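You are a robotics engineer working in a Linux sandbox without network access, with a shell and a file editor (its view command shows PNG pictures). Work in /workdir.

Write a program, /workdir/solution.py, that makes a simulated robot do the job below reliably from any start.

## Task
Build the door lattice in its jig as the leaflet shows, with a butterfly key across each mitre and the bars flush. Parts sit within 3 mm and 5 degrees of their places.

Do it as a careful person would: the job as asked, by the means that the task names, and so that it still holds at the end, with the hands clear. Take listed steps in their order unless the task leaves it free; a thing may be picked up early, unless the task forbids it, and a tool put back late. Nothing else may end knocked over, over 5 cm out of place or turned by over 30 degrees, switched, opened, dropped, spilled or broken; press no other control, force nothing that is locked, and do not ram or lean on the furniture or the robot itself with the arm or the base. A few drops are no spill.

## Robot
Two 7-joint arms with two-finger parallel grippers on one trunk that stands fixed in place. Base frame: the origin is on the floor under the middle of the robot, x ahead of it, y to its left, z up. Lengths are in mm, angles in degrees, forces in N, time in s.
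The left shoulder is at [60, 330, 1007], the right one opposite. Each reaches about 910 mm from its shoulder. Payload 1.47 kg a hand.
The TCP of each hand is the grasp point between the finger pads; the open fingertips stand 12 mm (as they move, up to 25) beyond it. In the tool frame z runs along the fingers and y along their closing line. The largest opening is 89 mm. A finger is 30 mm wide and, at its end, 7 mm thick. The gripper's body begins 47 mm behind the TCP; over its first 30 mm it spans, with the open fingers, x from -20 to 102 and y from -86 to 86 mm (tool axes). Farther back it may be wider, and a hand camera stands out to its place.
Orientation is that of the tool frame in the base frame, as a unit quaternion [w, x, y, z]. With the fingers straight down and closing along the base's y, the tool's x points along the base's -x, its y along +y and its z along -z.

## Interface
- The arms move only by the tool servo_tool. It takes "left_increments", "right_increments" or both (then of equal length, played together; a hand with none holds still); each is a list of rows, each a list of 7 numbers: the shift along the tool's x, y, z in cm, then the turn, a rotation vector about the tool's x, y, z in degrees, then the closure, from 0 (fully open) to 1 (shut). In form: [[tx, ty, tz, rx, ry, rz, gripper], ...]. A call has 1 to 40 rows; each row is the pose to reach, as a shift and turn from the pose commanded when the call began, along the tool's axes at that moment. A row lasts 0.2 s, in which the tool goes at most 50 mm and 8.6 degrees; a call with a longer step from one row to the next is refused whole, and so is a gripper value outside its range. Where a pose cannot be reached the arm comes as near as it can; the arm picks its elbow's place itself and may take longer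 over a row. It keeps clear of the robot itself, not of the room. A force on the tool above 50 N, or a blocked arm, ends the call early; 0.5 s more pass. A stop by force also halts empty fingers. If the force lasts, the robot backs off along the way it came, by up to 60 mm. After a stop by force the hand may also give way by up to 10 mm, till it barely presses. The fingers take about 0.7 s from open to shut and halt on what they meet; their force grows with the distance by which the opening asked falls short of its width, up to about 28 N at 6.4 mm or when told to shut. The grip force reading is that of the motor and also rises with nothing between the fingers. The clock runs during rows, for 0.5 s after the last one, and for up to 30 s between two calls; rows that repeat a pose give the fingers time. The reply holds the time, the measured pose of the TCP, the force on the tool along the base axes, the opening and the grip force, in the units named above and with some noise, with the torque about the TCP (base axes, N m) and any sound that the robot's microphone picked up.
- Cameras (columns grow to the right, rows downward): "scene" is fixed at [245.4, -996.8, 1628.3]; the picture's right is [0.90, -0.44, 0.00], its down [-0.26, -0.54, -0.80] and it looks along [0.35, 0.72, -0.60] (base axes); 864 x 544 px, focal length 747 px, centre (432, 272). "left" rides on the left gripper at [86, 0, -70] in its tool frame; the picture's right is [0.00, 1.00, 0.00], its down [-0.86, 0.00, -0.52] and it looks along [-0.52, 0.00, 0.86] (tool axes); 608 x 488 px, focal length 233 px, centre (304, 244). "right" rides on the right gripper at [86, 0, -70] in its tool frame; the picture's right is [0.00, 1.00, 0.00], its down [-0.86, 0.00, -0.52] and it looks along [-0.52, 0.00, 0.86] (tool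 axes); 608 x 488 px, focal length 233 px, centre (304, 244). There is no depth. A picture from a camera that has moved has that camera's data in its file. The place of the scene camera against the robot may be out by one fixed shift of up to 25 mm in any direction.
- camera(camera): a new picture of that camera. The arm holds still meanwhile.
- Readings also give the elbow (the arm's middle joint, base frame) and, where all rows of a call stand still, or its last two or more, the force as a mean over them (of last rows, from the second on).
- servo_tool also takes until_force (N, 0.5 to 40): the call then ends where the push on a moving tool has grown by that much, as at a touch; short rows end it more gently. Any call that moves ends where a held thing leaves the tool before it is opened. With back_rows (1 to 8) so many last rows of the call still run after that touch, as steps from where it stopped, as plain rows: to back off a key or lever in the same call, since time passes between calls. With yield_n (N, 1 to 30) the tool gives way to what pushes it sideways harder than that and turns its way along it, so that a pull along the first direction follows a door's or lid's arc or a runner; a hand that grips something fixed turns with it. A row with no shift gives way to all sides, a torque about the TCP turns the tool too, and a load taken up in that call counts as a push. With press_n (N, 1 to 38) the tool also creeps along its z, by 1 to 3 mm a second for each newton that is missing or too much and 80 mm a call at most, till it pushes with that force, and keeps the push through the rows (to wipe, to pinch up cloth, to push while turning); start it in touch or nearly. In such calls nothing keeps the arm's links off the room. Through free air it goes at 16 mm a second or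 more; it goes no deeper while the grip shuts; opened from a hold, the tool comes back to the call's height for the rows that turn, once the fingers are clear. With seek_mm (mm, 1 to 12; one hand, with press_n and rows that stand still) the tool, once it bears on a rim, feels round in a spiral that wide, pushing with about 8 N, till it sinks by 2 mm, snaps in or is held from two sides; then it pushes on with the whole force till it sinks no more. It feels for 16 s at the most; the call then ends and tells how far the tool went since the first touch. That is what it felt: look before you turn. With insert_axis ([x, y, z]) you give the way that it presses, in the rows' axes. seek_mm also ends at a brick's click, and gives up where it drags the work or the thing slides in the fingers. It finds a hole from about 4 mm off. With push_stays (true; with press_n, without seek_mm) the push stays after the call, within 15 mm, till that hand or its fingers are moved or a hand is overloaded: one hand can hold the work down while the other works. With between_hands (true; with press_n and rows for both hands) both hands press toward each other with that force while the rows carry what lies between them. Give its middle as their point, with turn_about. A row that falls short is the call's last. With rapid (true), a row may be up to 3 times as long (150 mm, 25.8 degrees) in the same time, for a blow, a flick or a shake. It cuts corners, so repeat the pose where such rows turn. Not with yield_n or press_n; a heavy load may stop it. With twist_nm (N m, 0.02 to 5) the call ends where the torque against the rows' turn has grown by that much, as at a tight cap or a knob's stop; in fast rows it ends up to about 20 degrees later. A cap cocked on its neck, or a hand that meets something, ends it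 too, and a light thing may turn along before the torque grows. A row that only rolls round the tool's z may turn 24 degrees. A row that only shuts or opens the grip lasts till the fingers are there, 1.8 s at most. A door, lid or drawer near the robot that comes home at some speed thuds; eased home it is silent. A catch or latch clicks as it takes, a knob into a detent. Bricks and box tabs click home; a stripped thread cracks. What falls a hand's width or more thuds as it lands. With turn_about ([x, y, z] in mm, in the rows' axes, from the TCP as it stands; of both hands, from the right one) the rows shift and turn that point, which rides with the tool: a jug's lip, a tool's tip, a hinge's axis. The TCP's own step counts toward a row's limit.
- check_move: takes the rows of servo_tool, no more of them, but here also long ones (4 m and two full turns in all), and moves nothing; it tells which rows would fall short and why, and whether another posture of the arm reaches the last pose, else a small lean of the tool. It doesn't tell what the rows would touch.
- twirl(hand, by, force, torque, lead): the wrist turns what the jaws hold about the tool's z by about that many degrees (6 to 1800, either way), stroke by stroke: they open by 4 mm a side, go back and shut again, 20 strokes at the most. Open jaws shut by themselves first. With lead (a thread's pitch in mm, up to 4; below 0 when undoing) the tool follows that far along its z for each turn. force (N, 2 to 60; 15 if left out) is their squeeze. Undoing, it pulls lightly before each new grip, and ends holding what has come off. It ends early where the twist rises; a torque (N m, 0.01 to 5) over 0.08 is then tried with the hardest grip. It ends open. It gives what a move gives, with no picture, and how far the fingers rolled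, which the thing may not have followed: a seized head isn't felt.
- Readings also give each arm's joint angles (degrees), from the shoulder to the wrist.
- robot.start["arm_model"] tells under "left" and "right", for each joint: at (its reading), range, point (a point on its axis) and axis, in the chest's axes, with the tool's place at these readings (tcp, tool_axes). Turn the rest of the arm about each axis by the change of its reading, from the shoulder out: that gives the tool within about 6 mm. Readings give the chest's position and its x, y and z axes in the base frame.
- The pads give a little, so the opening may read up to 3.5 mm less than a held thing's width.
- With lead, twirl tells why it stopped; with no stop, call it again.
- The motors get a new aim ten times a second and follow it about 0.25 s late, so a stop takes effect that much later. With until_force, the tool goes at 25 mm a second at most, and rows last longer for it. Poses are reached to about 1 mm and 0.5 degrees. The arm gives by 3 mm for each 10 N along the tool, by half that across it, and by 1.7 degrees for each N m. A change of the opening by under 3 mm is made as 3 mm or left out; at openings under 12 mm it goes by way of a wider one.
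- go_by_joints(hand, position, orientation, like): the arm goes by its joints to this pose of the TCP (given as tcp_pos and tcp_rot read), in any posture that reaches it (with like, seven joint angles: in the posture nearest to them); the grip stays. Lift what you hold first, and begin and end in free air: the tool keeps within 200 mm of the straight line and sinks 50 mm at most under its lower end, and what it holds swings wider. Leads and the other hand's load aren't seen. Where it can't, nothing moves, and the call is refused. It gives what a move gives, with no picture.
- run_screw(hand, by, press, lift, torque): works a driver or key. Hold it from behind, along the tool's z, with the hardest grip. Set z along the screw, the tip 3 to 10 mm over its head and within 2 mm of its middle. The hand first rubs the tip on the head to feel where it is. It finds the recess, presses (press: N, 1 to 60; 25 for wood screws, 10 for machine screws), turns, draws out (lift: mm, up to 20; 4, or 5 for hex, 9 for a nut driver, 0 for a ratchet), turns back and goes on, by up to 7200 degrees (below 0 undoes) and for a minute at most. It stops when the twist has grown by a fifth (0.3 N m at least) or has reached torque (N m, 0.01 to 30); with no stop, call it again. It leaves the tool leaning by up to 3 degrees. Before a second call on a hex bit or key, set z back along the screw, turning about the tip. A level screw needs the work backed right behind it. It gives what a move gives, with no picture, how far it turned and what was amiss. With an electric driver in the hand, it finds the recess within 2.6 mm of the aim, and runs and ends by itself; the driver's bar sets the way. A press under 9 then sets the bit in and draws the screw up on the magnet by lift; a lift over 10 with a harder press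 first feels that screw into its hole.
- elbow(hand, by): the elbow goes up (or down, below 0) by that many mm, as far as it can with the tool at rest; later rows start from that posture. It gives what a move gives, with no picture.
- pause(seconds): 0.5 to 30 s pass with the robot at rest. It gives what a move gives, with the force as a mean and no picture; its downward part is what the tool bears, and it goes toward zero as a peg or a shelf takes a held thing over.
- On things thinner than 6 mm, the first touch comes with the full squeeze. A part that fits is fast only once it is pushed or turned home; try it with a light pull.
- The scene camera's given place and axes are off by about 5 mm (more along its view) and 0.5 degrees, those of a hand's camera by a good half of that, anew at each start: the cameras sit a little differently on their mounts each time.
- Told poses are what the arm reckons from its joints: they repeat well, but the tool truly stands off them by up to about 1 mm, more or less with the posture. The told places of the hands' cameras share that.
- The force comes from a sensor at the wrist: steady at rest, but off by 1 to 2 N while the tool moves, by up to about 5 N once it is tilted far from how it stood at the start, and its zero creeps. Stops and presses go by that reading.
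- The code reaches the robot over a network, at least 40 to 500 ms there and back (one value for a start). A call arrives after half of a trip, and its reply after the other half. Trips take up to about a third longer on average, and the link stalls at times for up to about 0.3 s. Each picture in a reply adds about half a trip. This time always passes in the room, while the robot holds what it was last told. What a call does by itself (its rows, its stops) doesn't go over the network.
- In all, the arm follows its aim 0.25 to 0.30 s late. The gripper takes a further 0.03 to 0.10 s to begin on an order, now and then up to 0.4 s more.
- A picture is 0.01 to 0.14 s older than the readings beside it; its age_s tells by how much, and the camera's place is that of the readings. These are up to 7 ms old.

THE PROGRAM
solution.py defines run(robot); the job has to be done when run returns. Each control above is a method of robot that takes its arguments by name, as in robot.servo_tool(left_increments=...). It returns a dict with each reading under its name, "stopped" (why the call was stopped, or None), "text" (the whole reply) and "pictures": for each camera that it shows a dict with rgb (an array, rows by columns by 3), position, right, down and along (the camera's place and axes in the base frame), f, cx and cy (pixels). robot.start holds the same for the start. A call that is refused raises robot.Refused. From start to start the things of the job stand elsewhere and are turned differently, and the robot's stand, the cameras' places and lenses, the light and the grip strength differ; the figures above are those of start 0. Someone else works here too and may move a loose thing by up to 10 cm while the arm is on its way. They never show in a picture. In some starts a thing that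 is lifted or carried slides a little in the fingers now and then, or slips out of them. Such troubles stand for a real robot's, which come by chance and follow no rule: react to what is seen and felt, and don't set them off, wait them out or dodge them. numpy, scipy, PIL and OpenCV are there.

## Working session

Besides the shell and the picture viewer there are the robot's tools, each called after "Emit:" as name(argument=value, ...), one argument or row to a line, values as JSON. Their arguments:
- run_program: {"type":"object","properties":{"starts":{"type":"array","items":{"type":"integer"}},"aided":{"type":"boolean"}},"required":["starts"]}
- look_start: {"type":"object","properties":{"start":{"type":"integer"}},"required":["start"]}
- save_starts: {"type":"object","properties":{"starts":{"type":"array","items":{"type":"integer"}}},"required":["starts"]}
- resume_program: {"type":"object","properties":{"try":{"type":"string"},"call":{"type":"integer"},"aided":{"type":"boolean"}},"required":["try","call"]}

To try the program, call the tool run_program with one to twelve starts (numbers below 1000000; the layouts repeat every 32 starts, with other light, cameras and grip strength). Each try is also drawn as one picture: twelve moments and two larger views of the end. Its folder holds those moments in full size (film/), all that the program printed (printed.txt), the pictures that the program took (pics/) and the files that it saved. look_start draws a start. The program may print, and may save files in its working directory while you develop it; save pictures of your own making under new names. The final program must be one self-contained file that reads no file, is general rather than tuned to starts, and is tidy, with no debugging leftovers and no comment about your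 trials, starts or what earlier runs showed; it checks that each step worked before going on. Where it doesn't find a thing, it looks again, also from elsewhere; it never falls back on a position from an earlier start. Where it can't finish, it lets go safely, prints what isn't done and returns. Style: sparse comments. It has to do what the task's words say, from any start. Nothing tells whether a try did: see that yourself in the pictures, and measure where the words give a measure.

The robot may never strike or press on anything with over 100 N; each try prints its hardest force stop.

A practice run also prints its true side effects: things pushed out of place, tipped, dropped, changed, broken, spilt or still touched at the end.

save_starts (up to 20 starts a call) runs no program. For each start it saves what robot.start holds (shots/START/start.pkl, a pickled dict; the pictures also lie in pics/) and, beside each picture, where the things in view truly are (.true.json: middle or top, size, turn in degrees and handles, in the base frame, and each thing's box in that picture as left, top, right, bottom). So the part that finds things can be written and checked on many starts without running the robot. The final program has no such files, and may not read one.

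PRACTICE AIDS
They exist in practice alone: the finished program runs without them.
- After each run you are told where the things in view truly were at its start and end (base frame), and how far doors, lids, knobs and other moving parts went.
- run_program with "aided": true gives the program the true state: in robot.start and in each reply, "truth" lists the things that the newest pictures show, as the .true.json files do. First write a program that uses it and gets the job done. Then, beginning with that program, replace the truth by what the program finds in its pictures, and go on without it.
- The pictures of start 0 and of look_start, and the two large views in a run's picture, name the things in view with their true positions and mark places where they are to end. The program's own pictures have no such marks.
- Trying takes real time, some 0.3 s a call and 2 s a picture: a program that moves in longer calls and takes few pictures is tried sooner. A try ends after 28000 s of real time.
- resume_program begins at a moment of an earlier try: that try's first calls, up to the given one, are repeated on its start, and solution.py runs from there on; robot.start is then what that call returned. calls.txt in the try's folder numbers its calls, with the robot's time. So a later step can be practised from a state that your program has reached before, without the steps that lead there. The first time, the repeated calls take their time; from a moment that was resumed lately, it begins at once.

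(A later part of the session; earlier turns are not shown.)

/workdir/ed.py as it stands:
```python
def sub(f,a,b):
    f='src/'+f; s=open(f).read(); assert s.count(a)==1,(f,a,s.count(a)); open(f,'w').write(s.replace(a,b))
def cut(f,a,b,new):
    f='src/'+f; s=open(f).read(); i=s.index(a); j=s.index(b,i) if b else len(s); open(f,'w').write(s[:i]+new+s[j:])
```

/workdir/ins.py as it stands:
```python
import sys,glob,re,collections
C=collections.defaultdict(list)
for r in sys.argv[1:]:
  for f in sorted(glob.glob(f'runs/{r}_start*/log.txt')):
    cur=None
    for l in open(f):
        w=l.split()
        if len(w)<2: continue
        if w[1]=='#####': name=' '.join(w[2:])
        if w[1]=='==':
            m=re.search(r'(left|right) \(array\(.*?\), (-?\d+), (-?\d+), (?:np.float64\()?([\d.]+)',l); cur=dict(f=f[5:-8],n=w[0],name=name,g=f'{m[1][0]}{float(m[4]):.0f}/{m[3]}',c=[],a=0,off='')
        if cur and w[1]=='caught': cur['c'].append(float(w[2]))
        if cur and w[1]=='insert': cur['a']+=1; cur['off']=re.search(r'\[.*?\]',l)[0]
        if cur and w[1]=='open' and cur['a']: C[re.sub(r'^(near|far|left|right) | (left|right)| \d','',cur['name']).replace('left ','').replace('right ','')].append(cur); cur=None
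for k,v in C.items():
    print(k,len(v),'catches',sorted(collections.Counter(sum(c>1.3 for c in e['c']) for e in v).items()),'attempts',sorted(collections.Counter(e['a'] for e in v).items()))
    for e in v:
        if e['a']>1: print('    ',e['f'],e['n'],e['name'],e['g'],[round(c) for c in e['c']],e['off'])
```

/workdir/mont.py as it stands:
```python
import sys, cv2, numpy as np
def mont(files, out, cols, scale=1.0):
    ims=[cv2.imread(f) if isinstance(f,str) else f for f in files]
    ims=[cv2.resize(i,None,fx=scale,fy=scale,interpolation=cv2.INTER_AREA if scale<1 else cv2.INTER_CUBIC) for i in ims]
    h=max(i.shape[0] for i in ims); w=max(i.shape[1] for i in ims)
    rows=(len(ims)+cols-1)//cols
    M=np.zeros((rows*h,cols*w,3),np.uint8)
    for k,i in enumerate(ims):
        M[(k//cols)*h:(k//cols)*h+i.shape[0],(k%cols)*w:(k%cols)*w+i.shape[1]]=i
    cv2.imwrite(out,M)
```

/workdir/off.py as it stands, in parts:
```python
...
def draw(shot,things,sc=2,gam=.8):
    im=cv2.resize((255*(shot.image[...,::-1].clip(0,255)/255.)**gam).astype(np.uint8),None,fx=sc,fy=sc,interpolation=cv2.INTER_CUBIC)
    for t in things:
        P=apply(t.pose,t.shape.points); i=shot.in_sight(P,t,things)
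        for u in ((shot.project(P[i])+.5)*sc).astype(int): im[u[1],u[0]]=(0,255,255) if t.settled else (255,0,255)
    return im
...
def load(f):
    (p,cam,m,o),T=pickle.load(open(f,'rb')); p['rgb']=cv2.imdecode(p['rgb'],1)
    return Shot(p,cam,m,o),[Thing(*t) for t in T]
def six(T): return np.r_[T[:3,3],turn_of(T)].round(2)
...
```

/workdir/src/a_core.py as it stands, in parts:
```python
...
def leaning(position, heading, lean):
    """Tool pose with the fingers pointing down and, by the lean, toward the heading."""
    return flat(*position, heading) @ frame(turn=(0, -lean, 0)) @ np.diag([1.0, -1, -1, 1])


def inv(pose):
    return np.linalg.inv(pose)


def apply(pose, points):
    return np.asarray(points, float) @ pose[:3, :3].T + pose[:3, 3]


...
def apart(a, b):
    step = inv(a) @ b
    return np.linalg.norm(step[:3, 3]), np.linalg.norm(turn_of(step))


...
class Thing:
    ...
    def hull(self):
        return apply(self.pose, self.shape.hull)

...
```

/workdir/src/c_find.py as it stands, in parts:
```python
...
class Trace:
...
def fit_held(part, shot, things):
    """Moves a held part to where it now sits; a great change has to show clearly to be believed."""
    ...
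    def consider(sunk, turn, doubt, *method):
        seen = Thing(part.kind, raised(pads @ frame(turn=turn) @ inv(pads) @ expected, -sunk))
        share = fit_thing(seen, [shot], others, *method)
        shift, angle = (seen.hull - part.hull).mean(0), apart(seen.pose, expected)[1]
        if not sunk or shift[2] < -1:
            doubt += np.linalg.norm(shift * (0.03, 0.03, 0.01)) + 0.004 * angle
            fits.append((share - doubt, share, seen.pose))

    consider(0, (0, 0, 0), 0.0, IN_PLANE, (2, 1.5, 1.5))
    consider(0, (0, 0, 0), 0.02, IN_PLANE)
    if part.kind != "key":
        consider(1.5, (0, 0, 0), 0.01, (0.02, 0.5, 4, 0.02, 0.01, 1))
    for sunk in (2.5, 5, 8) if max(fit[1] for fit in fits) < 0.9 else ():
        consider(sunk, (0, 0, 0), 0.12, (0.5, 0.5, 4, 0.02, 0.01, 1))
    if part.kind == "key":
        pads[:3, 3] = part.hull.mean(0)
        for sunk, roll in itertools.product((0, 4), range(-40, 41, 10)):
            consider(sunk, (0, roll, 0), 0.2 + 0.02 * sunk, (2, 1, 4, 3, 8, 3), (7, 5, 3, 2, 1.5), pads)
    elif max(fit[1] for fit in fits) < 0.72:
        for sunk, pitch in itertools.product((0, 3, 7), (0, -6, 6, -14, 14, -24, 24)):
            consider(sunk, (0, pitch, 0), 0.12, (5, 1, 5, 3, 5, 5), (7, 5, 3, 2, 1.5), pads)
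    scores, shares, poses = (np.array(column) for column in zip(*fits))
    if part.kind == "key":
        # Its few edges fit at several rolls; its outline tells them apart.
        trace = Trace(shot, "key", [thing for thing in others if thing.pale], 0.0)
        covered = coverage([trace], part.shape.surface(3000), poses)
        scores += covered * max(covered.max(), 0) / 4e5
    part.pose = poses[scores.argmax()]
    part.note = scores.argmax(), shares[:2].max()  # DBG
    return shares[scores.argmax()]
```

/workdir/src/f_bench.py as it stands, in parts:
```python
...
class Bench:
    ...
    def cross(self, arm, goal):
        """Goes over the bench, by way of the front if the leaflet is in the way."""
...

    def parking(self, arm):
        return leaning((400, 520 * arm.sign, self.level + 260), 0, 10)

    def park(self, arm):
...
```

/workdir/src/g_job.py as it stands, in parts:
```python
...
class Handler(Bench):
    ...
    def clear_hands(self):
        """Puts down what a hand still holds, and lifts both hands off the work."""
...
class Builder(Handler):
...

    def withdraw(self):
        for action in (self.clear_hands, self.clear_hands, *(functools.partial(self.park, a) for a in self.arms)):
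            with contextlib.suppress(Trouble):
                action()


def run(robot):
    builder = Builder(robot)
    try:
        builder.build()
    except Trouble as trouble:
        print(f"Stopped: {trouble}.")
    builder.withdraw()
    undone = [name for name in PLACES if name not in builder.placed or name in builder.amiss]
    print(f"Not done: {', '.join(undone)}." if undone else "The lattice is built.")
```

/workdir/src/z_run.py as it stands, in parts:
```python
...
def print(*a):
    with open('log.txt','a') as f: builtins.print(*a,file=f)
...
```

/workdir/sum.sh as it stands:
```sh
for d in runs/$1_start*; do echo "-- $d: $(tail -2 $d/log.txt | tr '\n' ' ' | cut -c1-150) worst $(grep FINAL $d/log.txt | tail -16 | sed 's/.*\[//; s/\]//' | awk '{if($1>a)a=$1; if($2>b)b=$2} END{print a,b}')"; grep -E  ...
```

```bash
cd /workdir && grep -A3 "^155 held" runs/029_start82/log.txt | cut -c1-120; grep -E "^(46|47)[0-9] held" runs/029_start81/log.txt; sed -i 's/    part.note = scores.argmax(), shares\[:2\].max()  # DBG/    part.note = scores.argmax(), shares[:2].max(), fits  # DBG/' src/c_find.py; cat > t20.py <<'EOF'
from off import *
ims=[]
for a in sys.argv[1:]:
    r,n,c,kind=a.split(':'); kind={'k':'key','r':'rail','l':'lower bar','u':'upper bar'}[kind]
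    s,T=load(f'runs/{r}_start{n}/s{int(c):04d}.pkl')
    p=min([t for t in T if t.kind==kind and not t.settled],key=lambda t:np.linalg.norm((t.hull.mean(0)-apply(s.tool,(0,0,20)))*(1,1,3))); e=p.pose
    ims.append(draw(s,T,1.5))
    fit_held(p,s,T); print(a,p.note[0])
    for f in p.note[2][:8]: print('  ',round(f[0],3),round(f[1],2),six(inv(e)@f[2]))
mont(ims,'tmp/a.png',2)
EOF
OMP_NUM_THREADS=1 python t20.py 029:82:454:u 029:81:469:u
```

```text
155 held 0.82 slip [-0.25 -0.02 -0.   -0.    0.   -0.04] w 43.3
157    caught 0.25 [ 0.24 -0.09] [ 1.  -0.4  0.7]
157   insert 0.25 [-0.05 -0.38  0.4  -0.24  0.02  0.07] [ 1.  -0.4  0.7]
158 loosen 0.0 1.9 2.5
462 held 1.0 slip [ 0.24  0.14  0.    0.   -0.    0.1 ] w 7.9
467 held 0.99 slip [-0.07 -0.02  0.   -0.    0.   -0.12] w 7.9
469 held 1.0 slip [ 2.16 -0.03 -0.    0.   -0.    0.3 ] w 7.9
479 held 1.0 slip [-1.53  0.08 -0.    0.   -0.   -0.26] w 7.9
029:82:454:u 0
   0.962 1.0 [-1.28 -0.   -0.    0.    0.   -0.01]
   0.942 1.0 [-1.28 -0.   -0.    0.    0.   -0.01]
   0.961 1.0 [ 0.01 -0.02 -2.93  0.    0.   -0.02]
029:81:469:u 0
   0.934 1.0 [ 2.16 -0.03 -0.    0.   -0.    0.3 ]
   0.914 1.0 [ 2.17 -0.03 -0.    0.   -0.    0.3 ]
```

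```bash
cd /workdir && cat > tmp/e.py <<'EOF'
from ed import *
sub('c_find.py','''        shift, angle = (seen.hull - part.hull).mean(0), apart(seen.pose, expected)[1]
        if not sunk or shift[2] < -1:
            doubt += np.linalg.norm(shift * (0.03, 0.03, 0.01)) + 0.004 * angle
            fits.append((share - doubt, share, seen.pose))
''','''        shift, angle = (seen.hull - part.hull).mean(0), apart(seen.pose, expected)[1]
        if not sunk or shift[2] < -1:
            fits.append((share - doubt - 0.01 * np.linalg.norm(shift) - 0.004 * angle, share, seen.pose))
''')
sub('c_find.py','''    if part.kind != "key":
        consider(1.5, (0, 0, 0), 0.01, (0.02, 0.5, 4, 0.02, 0.01, 1))
''','')
sub('f_bench.py','''    def parking(self, arm):
        return leaning((400, 520 * arm.sign, self.level + 260), 0, 10)
''','''    def parking(self, arm, heading=0):
        return leaning((400, 520 * arm.sign, self.level + 260), heading * arm.sign, 10)
''')
cut('g_job.py','    def withdraw(self):','''

def run(robot)''','''    def withdraw(self):
        """Leaves both hands empty, beside the work and facing it."""
        for arm in self.arms:
            with contextlib.suppress(Trouble):
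                self.clear_hands()
        for arm in self.arms:
            with contextlib.suppress(Trouble):
                self.cross(arm, self.parking(arm, -60))
''')
EOF
PYTHONPATH=. python tmp/e.py; sh mk.sh
```

```text
(no output)
```

Emit:
run_program(
  starts=[92,93,94,95,96,97,98,99,100,101,102,103],
)

```text
start 92: the program ran to its end; ended at 1088 s after 634 calls; force stops 0; side effects: none; picture: runs/030_start92/film.png
truly, at the start (base frame, mm): 
truly, at the end (base frame, mm): mitred side middle [721.0, -29.0, 759.0], turned 0.0 degrees; butterfly key middle [830.0, 189.0, 770.0], turned -45.0 degrees; mitred side middle [612.0, 80.0, 759.0], turned -90.0 degrees; butterfly key middle [830.0, -30.0, 770.0], turned 45.0 degrees; mitred side middle [830.0, 79.0, 759.0], turned 90.0 degrees; butterfly key middle [612.0, 189.0, 770.0], turned 45.0 degrees; mitred side middle [721.0, 189.0, 759.0], turned 180.0 degrees; butterfly key middle [612.0, -29.0, 770.0], turned 135.0 degrees; lattice bar middle [787.0, 80.0, 761.0], turned -90.0 degrees; lattice bar middle [695.0, 80.0, 761.0], turned 90.0 degrees; lattice bar middle [655.0, 80.0, 761.0], turned 90.0 degrees; lattice bar middle [747.0, 80.0, 761.0], turned -90.0 degrees; lattice bar middle [721.0, 146.0, 761.0], turned 0.0 degrees; lattice bar middle [721.0, 106.0, 761.0], turned 0.0 degrees; lattice bar middle [721.0, 14.0, 761.0], turned 0.0 degrees; lattice bar middle [721.0, 54.0, 761.0], turned 0.0 degrees

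start 93: the program ran to its end; ended at 1043 s after 656 calls; force stops 0; side effects: none; picture: runs/030_start93/film.png
truly, at the start (base frame, mm): 
truly, at the end (base frame, mm):

start 94: the program ran to its end; ended at 834 s after 576 calls; force stops 0; side effects: none; picture: runs/030_start94/film.png
truly, at the start (base frame, mm): 
truly, at the end (base frame, mm): mitred side middle [721.0, 139.0, 759.0], turned 180.0 degrees; mitred side middle [612.0, 30.0, 759.0], turned -90.0 degrees; mitred side middle [830.0, 30.0, 759.0], turned 90.0 degrees; butterfly key middle [830.0, -79.0, 770.0], turned -136.0 degrees; mitred side middle [721.0, -79.0, 759.0], turned 0.0 degrees; butterfly key middle [612.0, 139.0, 770.0], turned -135.0 degrees; red door board middle [601.0, 670.0, 767.0], turned -90.0 degrees; red door board middle [645.0, 670.0, 767.0], turned -90.0 degrees; white door board middle [689.0, 670.0, 767.0], turned -90.0 degrees; red door board middle [733.0, 670.0, 767.0], turned -90.0 degrees

start 95: the program ran to its end; ended at 869 s after 614 calls; force stops 0; side effects: none; picture: runs/030_start95/film.png
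truly, at the start (base frame, mm): 
truly, at the end (base frame, mm):

start 96: the program ran to its end; ended at 882 s after 551 calls; force stops 0; side effects: none; picture: runs/030_start96/film.png
truly, at the start (base frame, mm): 
truly, at the end (base frame, mm): mitred side middle [721.0, 189.0, 759.0], turned 180.0 degrees; butterfly key middle [830.0, 189.0, 770.0], turned 135.0 degrees; mitred side middle [721.0, -29.0, 759.0], turned 0.0 degrees; butterfly key middle [831.0, -29.0, 770.0], turned 45.0 degrees; mitred side middle [830.0, 80.0, 759.0], turned 90.0 degrees; butterfly key middle [612.0, 189.0, 770.0], turned -135.0 degrees; mitred side middle [612.0, 80.0, 759.0], turned -90.0 degrees; butterfly key middle [612.0, -30.0, 770.0], turned -45.0 degrees; lattice bar middle [747.0, 80.0, 761.0], turned -90.0 degrees; lattice bar middle [787.0, 80.0, 761.0], turned -90.0 degrees; lattice bar middle [695.0, 80.0, 761.0], turned 90.0 degrees; lattice bar middle [655.0, 80.0, 761.0], turned 90.0 degrees; lattice bar middle [721.0, 146.0, 761.0], turned 0.0 degrees; lattice bar middle [722.0, 106.0, 761.0], turned 0.0 degrees; lattice bar middle [722.0, 14.0, 761.0], turned 0.0 degrees; lattice bar middle [722.0, 54.0, 761.0], turned 0.0 degrees

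start 97: the program ran to its end; ended at 944 s after 513 calls; force stops 0; side effects: none; picture: runs/030_start97/film.png
truly, at the start (base frame, mm): 
truly, at the end (base frame, mm): mitred side middle [671.0, 139.0, 759.0], turned 180.0 degrees; butterfly key middle [780.0, 140.0, 770.0], turned -45.0 degrees; mitred side middle [562.0, 30.0, 759.0], turned -90.0 degrees; butterfly key middle [562.0, -79.0, 770.0], turned -45.0 degrees; mitred side middle [780.0, 30.0, 759.0], turned 90.0 degrees; butterfly key middle [780.0, -79.0, 770.0], turned -135.0 degrees; mitred side middle [671.0, -79.0, 759.0], turned 0.0 degrees; butterfly key middle [561.0, 139.0, 770.0], turned -135.0 degrees; lattice bar middle [605.0, 30.0, 761.0], turned 90.0 degrees; lattice bar middle [645.0, 30.0, 761.0], turned 90.0 degrees; lattice bar middle [697.0, 30.0, 761.0], turned 90.0 degrees; lattice bar middle [737.0, 30.0, 761.0], turned 90.0 degrees; lattice bar middle [671.0, 56.0, 761.0], turned 0.0 degrees; lattice bar middle [671.0, 96.0, 761.0], turned 0.0 degrees; lattice bar middle [671.0, 4.0, 761.0], turned 0.0 degrees; lattice bar middle [671.0, -36.0, 761.0], turned 0.0 degrees

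start 98: the program ran to its end; ended at 760 s after 523 calls; force stops 0; side effects: none; picture: runs/030_start98/film.png
truly, at the start (base frame, mm): 
truly, at the end (base frame, mm): mitred side middle [621.0, 239.0, 759.0], turned 180.0 degrees; butterfly key middle [730.0, 20.0, 770.0], turned 45.0 degrees; mitred side middle [512.0, 130.0, 759.0], turned -90.0 degrees; butterfly key middle [730.0, 239.0, 770.0], turned -45.0 degrees; mitred side middle [730.0, 130.0, 759.0], turned 90.0 degrees; butterfly key middle [512.0, 21.0, 770.0], turned -45.0 degrees; mitred side middle [621.0, 21.0, 759.0], turned 0.0 degrees; butterfly key middle [512.0, 239.0, 770.0], turned -135.0 degrees; lattice bar middle [687.0, 130.0, 761.0], turned -90.0 degrees; lattice bar middle [647.0, 130.0, 761.0], turned -90.0 degrees; lattice bar middle [555.0, 130.0, 761.0], turned 90.0 degrees; lattice bar middle [595.0, 130.0, 761.0], turned 90.0 degrees; lattice bar middle [621.0, 64.0, 761.0], turned 0.0 degrees; lattice bar middle [621.0, 104.0, 761.0], turned 0.0 degrees; lattice bar middle [621.0, 156.0, 761.0], turned 0.0 degrees; lattice bar middle [621.0, 196.0, 761.0], turned 0.0 degrees

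start 99: the program ran to its end; ended at 751 s after 543 calls; force stops 0; side effects: none; picture: runs/030_start99/film.png
truly, at the start (base frame, mm): 
truly, at the end (base frame, mm): mitred side middle [671.0, 139.0, 759.0], turned 180.0 degrees; butterfly key middle [780.0, -79.0, 770.0], turned -135.0 degrees; mitred side middle [562.0, 30.0, 759.0], turned -90.0 degrees; butterfly key middle [562.0, 139.0, 770.0], turned 45.0 degrees; mitred side middle [780.0, 30.0, 759.0], turned 90.0 degrees; butterfly key middle [780.0, 139.0, 770.0], turned -45.0 degrees; mitred side middle [671.0, -79.0, 759.0], turned 0.0 degrees; butterfly key middle [562.0, -79.0, 770.0], turned -45.0 degrees; lattice bar middle [737.0, 30.0, 761.0], turned -90.0 degrees; lattice bar middle [605.0, 30.0, 761.0], turned 90.0 degrees; lattice bar middle [645.0, 30.0, 761.0], turned 90.0 degrees; lattice bar middle [697.0, 30.0, 761.0], turned 90.0 degrees; lattice bar middle [671.0, -36.0, 761.0], turned 0.0 degrees; lattice bar middle [671.0, 4.0, 761.0], turned 0.0 degrees; lattice bar middle [671.0, 96.0, 761.0], turned 0.0 degrees; lattice bar middle [671.0, 56.0, 761.0], turned 0.0 degrees

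start 100: the program ran to its end; ended at 780 s after 510 calls; force stops 0; side effects: none; picture: runs/030_start100/film.png
truly, at the start (base frame, mm): 
truly, at the end (base frame, mm): mitred side middle [721.0, -79.0, 759.0], turned 0.0 degrees; butterfly key middle [830.0, 140.0, 770.0], turned -45.0 degrees; mitred side middle [612.0, 30.0, 759.0], turned -90.0 degrees; butterfly key middle [612.0, 140.0, 770.0], turned -135.0 degrees; mitred side middle [721.0, 139.0, 759.0], turned 180.0 degrees; butterfly key middle [830.0, -79.0, 770.0], turned -134.0 degrees; mitred side middle [830.0, 30.0, 759.0], turned 90.0 degrees; butterfly key middle [612.0, -79.0, 770.0], turned 135.0 degrees; lattice bar middle [788.0, 30.0, 761.0], turned -90.0 degrees; lattice bar middle [748.0, 30.0, 761.0], turned 90.0 degrees; lattice bar middle [656.0, 30.0, 761.0], turned 90.0 degrees; lattice bar middle [696.0, 30.0, 761.0], turned 90.0 degrees; lattice bar middle [722.0, -36.0, 761.0], turned 0.0 degrees; lattice bar middle [722.0, 56.0, 761.0], turned 0.0 degrees; lattice bar middle [722.0, 4.0, 761.0], turned 0.0 degrees; lattice bar middle [722.0, 96.0, 761.0], turned 0.0 degrees

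start 101: the program ran to its end; ended at 970 s after 542 calls; force stops 0; side effects: none; picture: runs/030_start101/film.png
truly, at the start (base frame, mm): 
truly, at the end (base frame, mm): mitred side middle [621.0, -129.0, 759.0], turned 0.0 degrees; butterfly key middle [512.0, 89.0, 770.0], turned 45.0 degrees; mitred side middle [512.0, -20.0, 759.0], turned -90.0 degrees; butterfly key middle [512.0, -130.0, 770.0], turned -45.0 degrees; mitred side middle [730.0, -20.0, 759.0], turned 90.0 degrees; butterfly key middle [730.0, -129.0, 770.0], turned -135.0 degrees; mitred side middle [621.0, 89.0, 759.0], turned 180.0 degrees; butterfly key middle [730.0, 88.0, 770.0], turned -45.0 degrees; lattice bar middle [687.0, -20.0, 761.0], turned 90.0 degrees; lattice bar middle [555.0, -20.0, 761.0], turned 90.0 degrees; lattice bar middle [595.0, -20.0, 761.0], turned 90.0 degrees; lattice bar middle [647.0, -20.0, 761.0], turned 90.0 degrees; lattice bar middle [622.0, 46.0, 761.0], turned 0.0 degrees; lattice bar middle [622.0, 6.0, 761.0], turned 0.0 degrees; lattice bar middle [622.0, -46.0, 761.0], turned 0.0 degrees; lattice bar middle [622.0, -86.0, 761.0], turned 0.0 degrees

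start 102: the program ran to its end; ended at 973 s after 608 calls; force stops 0; side effects: none; picture: runs/030_start102/film.png
truly, at the start (base frame, mm): 
truly, at the end (base frame, mm): mitred side middle [721.0, 39.0, 759.0], turned 180.0 degrees; butterfly key middle [830.0, 39.0, 770.0], turned 135.0 degrees; mitred side middle [721.0, -179.0, 759.0], turned 0.0 degrees; butterfly key middle [612.0, 39.0, 770.0], turned 45.0 degrees; mitred side middle [830.0, -70.0, 759.0], turned 90.0 degrees; butterfly key middle [830.0, -179.0, 770.0], turned 46.0 degrees; mitred side middle [612.0, -70.0, 759.0], turned -90.0 degrees; butterfly key middle [612.0, -179.0, 770.0], turned 135.0 degrees; lattice bar middle [787.0, -70.0, 761.0], turned -90.0 degrees; lattice bar middle [747.0, -70.0, 761.0], turned 90.0 degrees; lattice bar middle [695.0, -70.0, 761.0], turned 90.0 degrees; lattice bar middle [655.0, -70.0, 761.0], turned 90.0 degrees; lattice bar middle [721.0, -4.0, 761.0], turned 0.0 degrees; lattice bar middle [721.0, -44.0, 761.0], turned 0.0 degrees; lattice bar middle [721.0, -95.0, 761.0], turned 0.0 degrees; lattice bar middle [722.0, -136.0, 761.0], turned 0.0 degrees

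start 103: the program ran to its end; ended at 948 s after 554 calls; force stops 0; side effects: none; picture: runs/030_start103/film.png
truly, at the start (base frame, mm): 
truly, at the end (base frame, mm): mitred side middle [671.0, 89.0, 759.0], turned -180.0 degrees; butterfly key middle [563.0, 89.0, 770.0], turned 45.0 degrees; mitred side middle [671.0, -129.0, 759.0], turned 0.0 degrees; mitred side middle [780.0, -20.0, 759.0], turned 90.0 degrees; butterfly key middle [781.0, -129.0, 770.0], turned 45.0 degrees; mitred side middle [562.0, -21.0, 759.0], turned -90.0 degrees; lattice bar middle [645.0, -20.0, 761.0], turned 90.0 degrees; lattice bar middle [697.0, -20.0, 761.0], turned 90.0 degrees; lattice bar middle [737.0, -20.0, 761.0], turned 90.0 degrees; lattice bar middle [671.0, 46.0, 761.0], turned 0.0 degrees; lattice bar middle [671.0, 6.0, 761.0], turned 0.0 degrees; lattice bar middle [672.0, -46.0, 761.0], turned 0.0 degrees; lattice bar middle [672.0, -86.0, 761.0], turned 0.0 degrees; red door board middle [551.0, 620.0, 767.0], turned -90.0 degrees; red door board middle [595.0, 620.0, 767.0], turned -90.0 degrees; white door board middle [639.0, 620.0, 767.0], turned -90.0 degrees
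```

```bash
cd /workdir && sh sum.sh 030 110 10 | grep -v WIDE; python ins.py 030
```

```text
-- runs/030_start100: The lattice is built. END 510 780.3  worst 1.02 0.61
-- runs/030_start101: The lattice is built. END 542 969.8  worst 1.09 1.29
282 TROUBLE the key has slid in the fingers
-- runs/030_start102: The lattice is built. END 608 973.3  worst 1.37 0.71
192 TROUBLE the rail isn't where it was
204 anyhow rail 0.93 [833.   -69.05 751.93 -13.36 -13.33  89.69]
-- runs/030_start103: The lattice is built. END 554 948.2  worst 1.32 1.03
202 TROUBLE the key isn't where it was
-- runs/030_start92: The lattice is built. END 634 1087.4  worst 1.36 0.71
159 TROUBLE the rail isn't where it was put
170 anyhow rail 0.99 [835.36  79.33 752.69 -14.55 -14.65  89.13]
222 TROUBLE the rail isn't where it was
238 TROUBLE the rail isn't where it was
255 TROUBLE the rail isn't where it was
-- runs/030_start93: The lattice is built. END 656 1043.2  worst 1.22 0.46
204 STOP stopped (left hand): the held thing left the tool; the commanded pose is now the measured one
204 TROUBLE the key slipped out of the fingers
214 anyhow key 1.0 [771.88 161.09 750.91   1.36   0.32 108.54]
334 TROUBLE the key isn't where it was
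536 STOP stopped in row 4 (left hand): the held thing left the tool; the commanded pose is now the measured on
536 TROUBLE the upper bar slipped out of the fingers
-- runs/030_start94: The lattice is built. END 576 833.5  worst 1.14 0.84
386 STOP stopped in row 5 (right hand): the held thing left the tool; the commanded pose is now the measured o
386 TROUBLE the lower bar slipped out of the fingers
506 STOP stopped in row 6 (right hand): the held thing left the tool; the commanded pose is now the measured o
506 TROUBLE the upper bar slipped out of the fingers
-- runs/030_start95: The lattice is built. END 614 868.7  worst 1.3 1.25
91 STOP stopped in row 5 (left hand): the held thing left the tool; the commanded pose is now the measured one
91 TROUBLE the rail slipped out of the fingers
186 STOP stopped (left hand): the held thing left the tool; the commanded pose is now the measured one
186 TROUBLE the rail slipped out of the fingers
242 TROUBLE the key isn't where it was
292 STOP stopped in row 16 (left hand): the held thing left the tool; the commanded pose is now the measured o
292 TROUBLE the key slipped out of the fingers
-- runs/030_start96: The lattice is built. END 551 881.9  worst 1.24 0.97
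-- runs/030_start97: The lattice is built. END 513 944.0  worst 1.3 0.73
-- runs/030_start98: The lattice is built. END 523 759.9  worst 1.06 0.33
-- runs/030_start99: The lattice is built. END 543 750.9  worst 1.51 0.81
115 STOP stopped (left hand): the held thing left the tool; the commanded pose is now the measured one
115 TROUBLE the rail slipped out of the fingers
135 TROUBLE the rail isn't where it was
rail 50 catches [(0, 43), (1, 4), (2, 3)] attempts [(1, 49), (2, 1)]
     030_start102 87 near rail l32/20 [3, 3, 0] [ 0.14 -0.05 -0.23  0.11 -0.21 -0.05]
key 47 catches [(0, 33), (1, 11), (2, 1), (5, 1), (10, 1)] attempts [(1, 45), (3, 1), (4, 1)]
     030_start93 255 far right key l28/40 [7, 8, 8, 6, 5] [-0.37  0.73  1.51  0.16  0.28 -0.18]
     030_start96 189 far left key l16/30 [11, 8, 7, 10, 11, 9, 6, 9, 8, 3] [-0.65  0.2   2.11  0.18  0.12 -0.08]
lower bar 48 catches [(0, 43), (1, 4), (2, 1)] attempts [(1, 47), (2, 1)]
     030_start94 347 lower bar 2 r8/30 [4, -1] [ 0.22  0.37 -0.63  0.09  0.09 -0.18]
upper bar 48 catches [(0, 36), (1, 8), (2, 3), (3, 1)] attempts [(1, 47), (2, 1)]
     030_start103 486 upper bar 3 r8/20 [11, 6, 11, -1] [ 0.32 -0.32 -1.02  0.15  0.82  0.18]
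```

```bash
cd /workdir && awk '$1>=128 && $1<=290' runs/030_start92/log.txt | grep -vE "shot$|FINAL|mount" | cut -c1-175; echo; awk '$1>=160 && $1<=225' runs/030_start102/log.txt | grep -vE "shot$|FINAL|mount" | cut -c1-175
```

```text
128   open 32.0 36.4 [-0.2 -0.1  0.1]
132 measured 0.95
132 OFFSETS 0.67 0.05 [ 0.63  0.01 -0.04  0.26 -0.01 -0.05]
132 ##### far rail
132 == rail left (array([ 0. , 39. ,  4.3]), -90, 22, 43.3, array([0., 0., 0.])) 45.3 13.2 [739.21 420.25 739.99   0.    -0.   179.44] [829.82  79.55 747.92   0.     0.    89.
135 seen 1.0 [ 0.16 -0.21  0.08  0.   -0.   -0.05] drift [ 0. -0.  0.] 64.4
137 seen 1.0 [ 0.17 -0.2   0.14 -0.   -0.    0.04] drift [0. 0. 0.] 45.6
141 held 1.0 slip [ 0.6   0.46  0.    0.   -0.   -0.04] w 43.2
146 held 0.99 slip [-0.01 -0.   -0.    0.   -0.   -0.01] w 43.2
148 held 0.97 slip [ 0.    0.03 -0.    0.   -0.   -0.  ] w 43.2
150    caught 3.42 [-1.05  0.35] [-0.1  0.  -1.2]
152    caught -0.68 [ 1.55 -0.75] [-0.3 -0.6  1.8]
152   insert -0.68 [-0.88 -1.82 -0.4  -0.48  0.22 -0.03] [-0.3 -0.6  1.8]
153 loosen 0.0 1.9 1.9
155 loosen 2.4 2.4 0.1
155   open 43.2 45.6 [-0.9 -0.2  1.4]
159 measured 0.18
159 TROUBLE the rail isn't where it was put
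170 inspect [830.36  79.56 754.92]
170 anyhow rail 0.99 [835.36  79.33 752.69 -14.55 -14.65  89.13]
181 inspect [720.82  79.63 754.92]
181 OFFSETS 6.48 10.01 [ -0.21  -5.54   4.77 -18.61  -0.07   0.04]
181 == rail left (array([36.8,  0. , 10. ]), 180, 20, 32, array([0., 0., 0.])) 36.6 17.8 [835.36  79.33 752.69 -14.55 -14.65  89.13] [625.98 304.7  739.92   0.     0.   150.  
184 seen 0.98 [-0.   -0.17 -0.07 -0.    0.01 -0.02] drift [ 0.14  0.04 -0.3 ] 64.8
186 seen 0.96 [ 0.04 -0.37 -0.25 -0.    0.   -0.01] drift [ 0.12  0.29 -0.23] 36.8
190 held 0.96 slip [ 0.2  -0.33 -0.11  0.   -0.03  0.08] w 32.0
193 held 1.0 slip [ 0.    0.05  0.   -0.   -0.   -0.02] w 32.0
195   open 32.0 36.8 [ 0.  -0.1 -0.1]
196 == rail left (array([ 0. , 38.2,  4.3]), -90, 26, 43.3, array([0., 0., 0.])) 45.3 12.3 [625.98 304.7  739.92   0.     0.   150.  ] [829.82  79.55 747.92   0.     0.    89.
200 seen 1.0 [-0.39 -0.16  0.13 -0.   -0.    0.06] drift [-0.16 -0.2  -0.1 ] 64.8
202 seen 1.0 [ 0.08 -0.08  0.02 -0.    0.    0.01] drift [ 0.03 -0.23 -0.05] 45.6
206 held 1.0 slip [-0.13 -0.15 -0.    0.    0.    0.14] w 43.2
208 held 0.99 slip [-0.04  0.02 -0.    0.    0.    0.  ] w 43.2
210 held 0.98 slip [-0.01  0.02 -0.    0.    0.   -0.  ] w 43.2
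212    caught 0.49 [-0.02 -0.32] [-0.8 -0.2  0.5]
212   insert 0.49 [-0.13 -0.05  0.56 -0.12 -0.1   0.22] [-0.8 -0.2  0.5]
213 loosen 2.4 1.9 0.1
213   open 43.2 45.6 [-0.3 -0.1 -0.5]
217 measured 0.91
217 OFFSETS 0.77 0.34 [ 0.55 -0.36  0.22 -0.19  0.03 -0.07]
217 ##### left rail
217 == rail left (array([ 0. , 40.3,  4.3]), -90, 14, 43.3, array([0., 0., 0.])) 45.3 16.5 [710.88 543.09 739.96  -0.     0.     6.46] [720.9  188.63 747.92   0.     0.   179.
222 seen 0.03 [ 0.11 -1.78 -0.2   0.   -0.   -0.  ] drift [-0.  0.  0.] 64.4
222 TROUBLE the rail isn't where it was
235 inspect [711.19 541.34 754.92]
235 found rail 1.0 [710.91 542.75 740.06  -0.    -0.     6.45]
235 == rail left (array([ 0. , 40.3,  4.3]), -90, 14, 43.3, array([0., 0., 0.])) 45.3 17.1 [710.91 542.75 740.06  -0.    -0.     6.45] [720.9  188.63 747.92   0.     0.   179.
238 seen 0.16 [-0.01 -1.46 -0.09  0.   -0.    0.04] drift [ 0.  0. -0.] 64.4
238 TROUBLE the rail isn't where it was
252 inspect [711.07 541.3  754.92]
252 found rail 1.0 [710.68 542.81 739.89  -0.     0.     6.47]
252 == rail left (array([ 0. , 40.3,  4.3]), -90, 14, 43.3, array([0., 0., 0.])) 45.3 17.8 [710.68 542.81 739.89  -0.     0.     6.47] [720.9  188.63 747.92   0.     0.   179.
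255 seen 0.07 [ 0.47 -1.52 -0.13  0.   -0.   -0.02] drift [0. 0. 0.] 64.4
255 TROUBLE the rail isn't where it was
268 inspect [711.32 541.35 754.92]
268 found rail 1.0 [710.54 542.7  740.03  -0.    -0.     6.48]
268 == rail left (array([ 0. , 40.3,  4.3]), -90, 14, 43.3, array([0., 0., 0.])) 45.3 18.4 [710.54 542.7  740.03  -0.    -0.     6.48] [720.9  188.63 747.92   0.     0.   179.
271 seen 1.0 [ 0.37 -0.12  0.06  0.    0.    0.01] drift [-0.  0.  0.] 64.4
273 seen 1.0 [-0.02  0.18 -0.21  0.   -0.   -0.01] drift [-0.  0.  0.] 45.6
277 held 0.98 slip [ 0.08  0.18 -0.01  0.    0.   -0.15] w 43.2
282 held 0.93 slip [ 0.06  0.02 -0.01  0.    0.    0.  ] w 43.2
284 held 0.94 slip [-0.09 -0.01 -0.01  0.    0.   -0.01] w 43.2
286    caught 0.44 [0.51 0.28] [-0.6  0.  -0.1]
286   insert 0.44 [-0.3  -0.26  0.41  0.04 -0.14  0.25] [-0.6  0.  -0.1]
287 loosen 2.8 1.9 0.0
289 loosen 2.8 2.4 0.0

166 seen 1.0 [-0.25 -0.87 -0.02 -0.    0.    0.24] drift [-0.07 -0.01  0.03] 64.7
168 seen 1.0 [-0.1  -0.26  0.14 -0.    0.    0.02] drift [0. 0. 0.] 44.8
172 held 0.98 slip [-0.01 -0.15 -0.    0.    0.   -0.05] w 43.1
174 held 0.96 slip [ 0.19 -0.01 -0.    0.    0.    0.03] w 43.1
176 held 0.99 slip [-0.13 -0.   -0.    0.    0.   -0.01] w 43.1
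178    caught 5.58 [-0.3  -0.15] [-0.9  1.1 -1.4]
180    caught 4.18 [0.1  0.25] [-2.3  0.7 -0.1]
182    caught 0.98 [-0.4   0.15] [-0.7  1.1 -1.5]
182   insert 0.98 [ 0.19  0.47  0.9   0.12 -0.11 -0.04] [-0.7  1.1 -1.5]
183 loosen 1.4 1.9 0.1
183   open 43.1 44.5 [-0.7  0.9 -0.5]
187 measured 0.56
187 OFFSETS 4.08 8.67 [ 1.29  1.57  7.03 -4.3   0.19  0.26]
187 == rail right (array([ 0. , 39. ,  4.3]), -90, 22, 43.3, array([0., 0., 0.])) 45.3 12.8 [828.24 -68.77 754.35  -3.53  -3.22  90.25] [829.82 -70.06 747.33   0.     0.    90
190 seen 0.57 [ 0.83 -1.45 -0.14 -0.   -0.01  0.17] drift [ 0.03  0.22 -0.01] 64.4
192 seen 0.1 [-0.58  0.72  0.03  0.    0.   -0.  ] drift [0.06 0.16 0.01] 45.6
192 TROUBLE the rail isn't where it was
204 inspect [828.98 -68.51 754.33]
204 anyhow rail 0.93 [833.   -69.05 751.93 -13.36 -13.33  89.69]
215 inspect [720.82 -70.12 754.33]
215 OFFSETS 4.89 9.45 [  1.01  -3.18   4.61 -16.98   0.02   0.39]
215 == rail right (array([-61.8,   0. ,  10. ]), 0, 20, 32, array([0., 0., 0.])) 36.6 19.8 [833.   -69.05 751.93 -13.36 -13.33  89.69] [535.73 104.79 739.33   0.     0.    90.
220 seen 0.87 [ 0.19 -0.1  -0.08  0.    0.04 -0.13] drift [-0.12 -0.17 -0.38] 64.7
222 seen 0.91 [ 0.22  0.33 -0.05  0.    0.   -0.01] drift [-0.16 -0.09 -0.27] 36.7
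```

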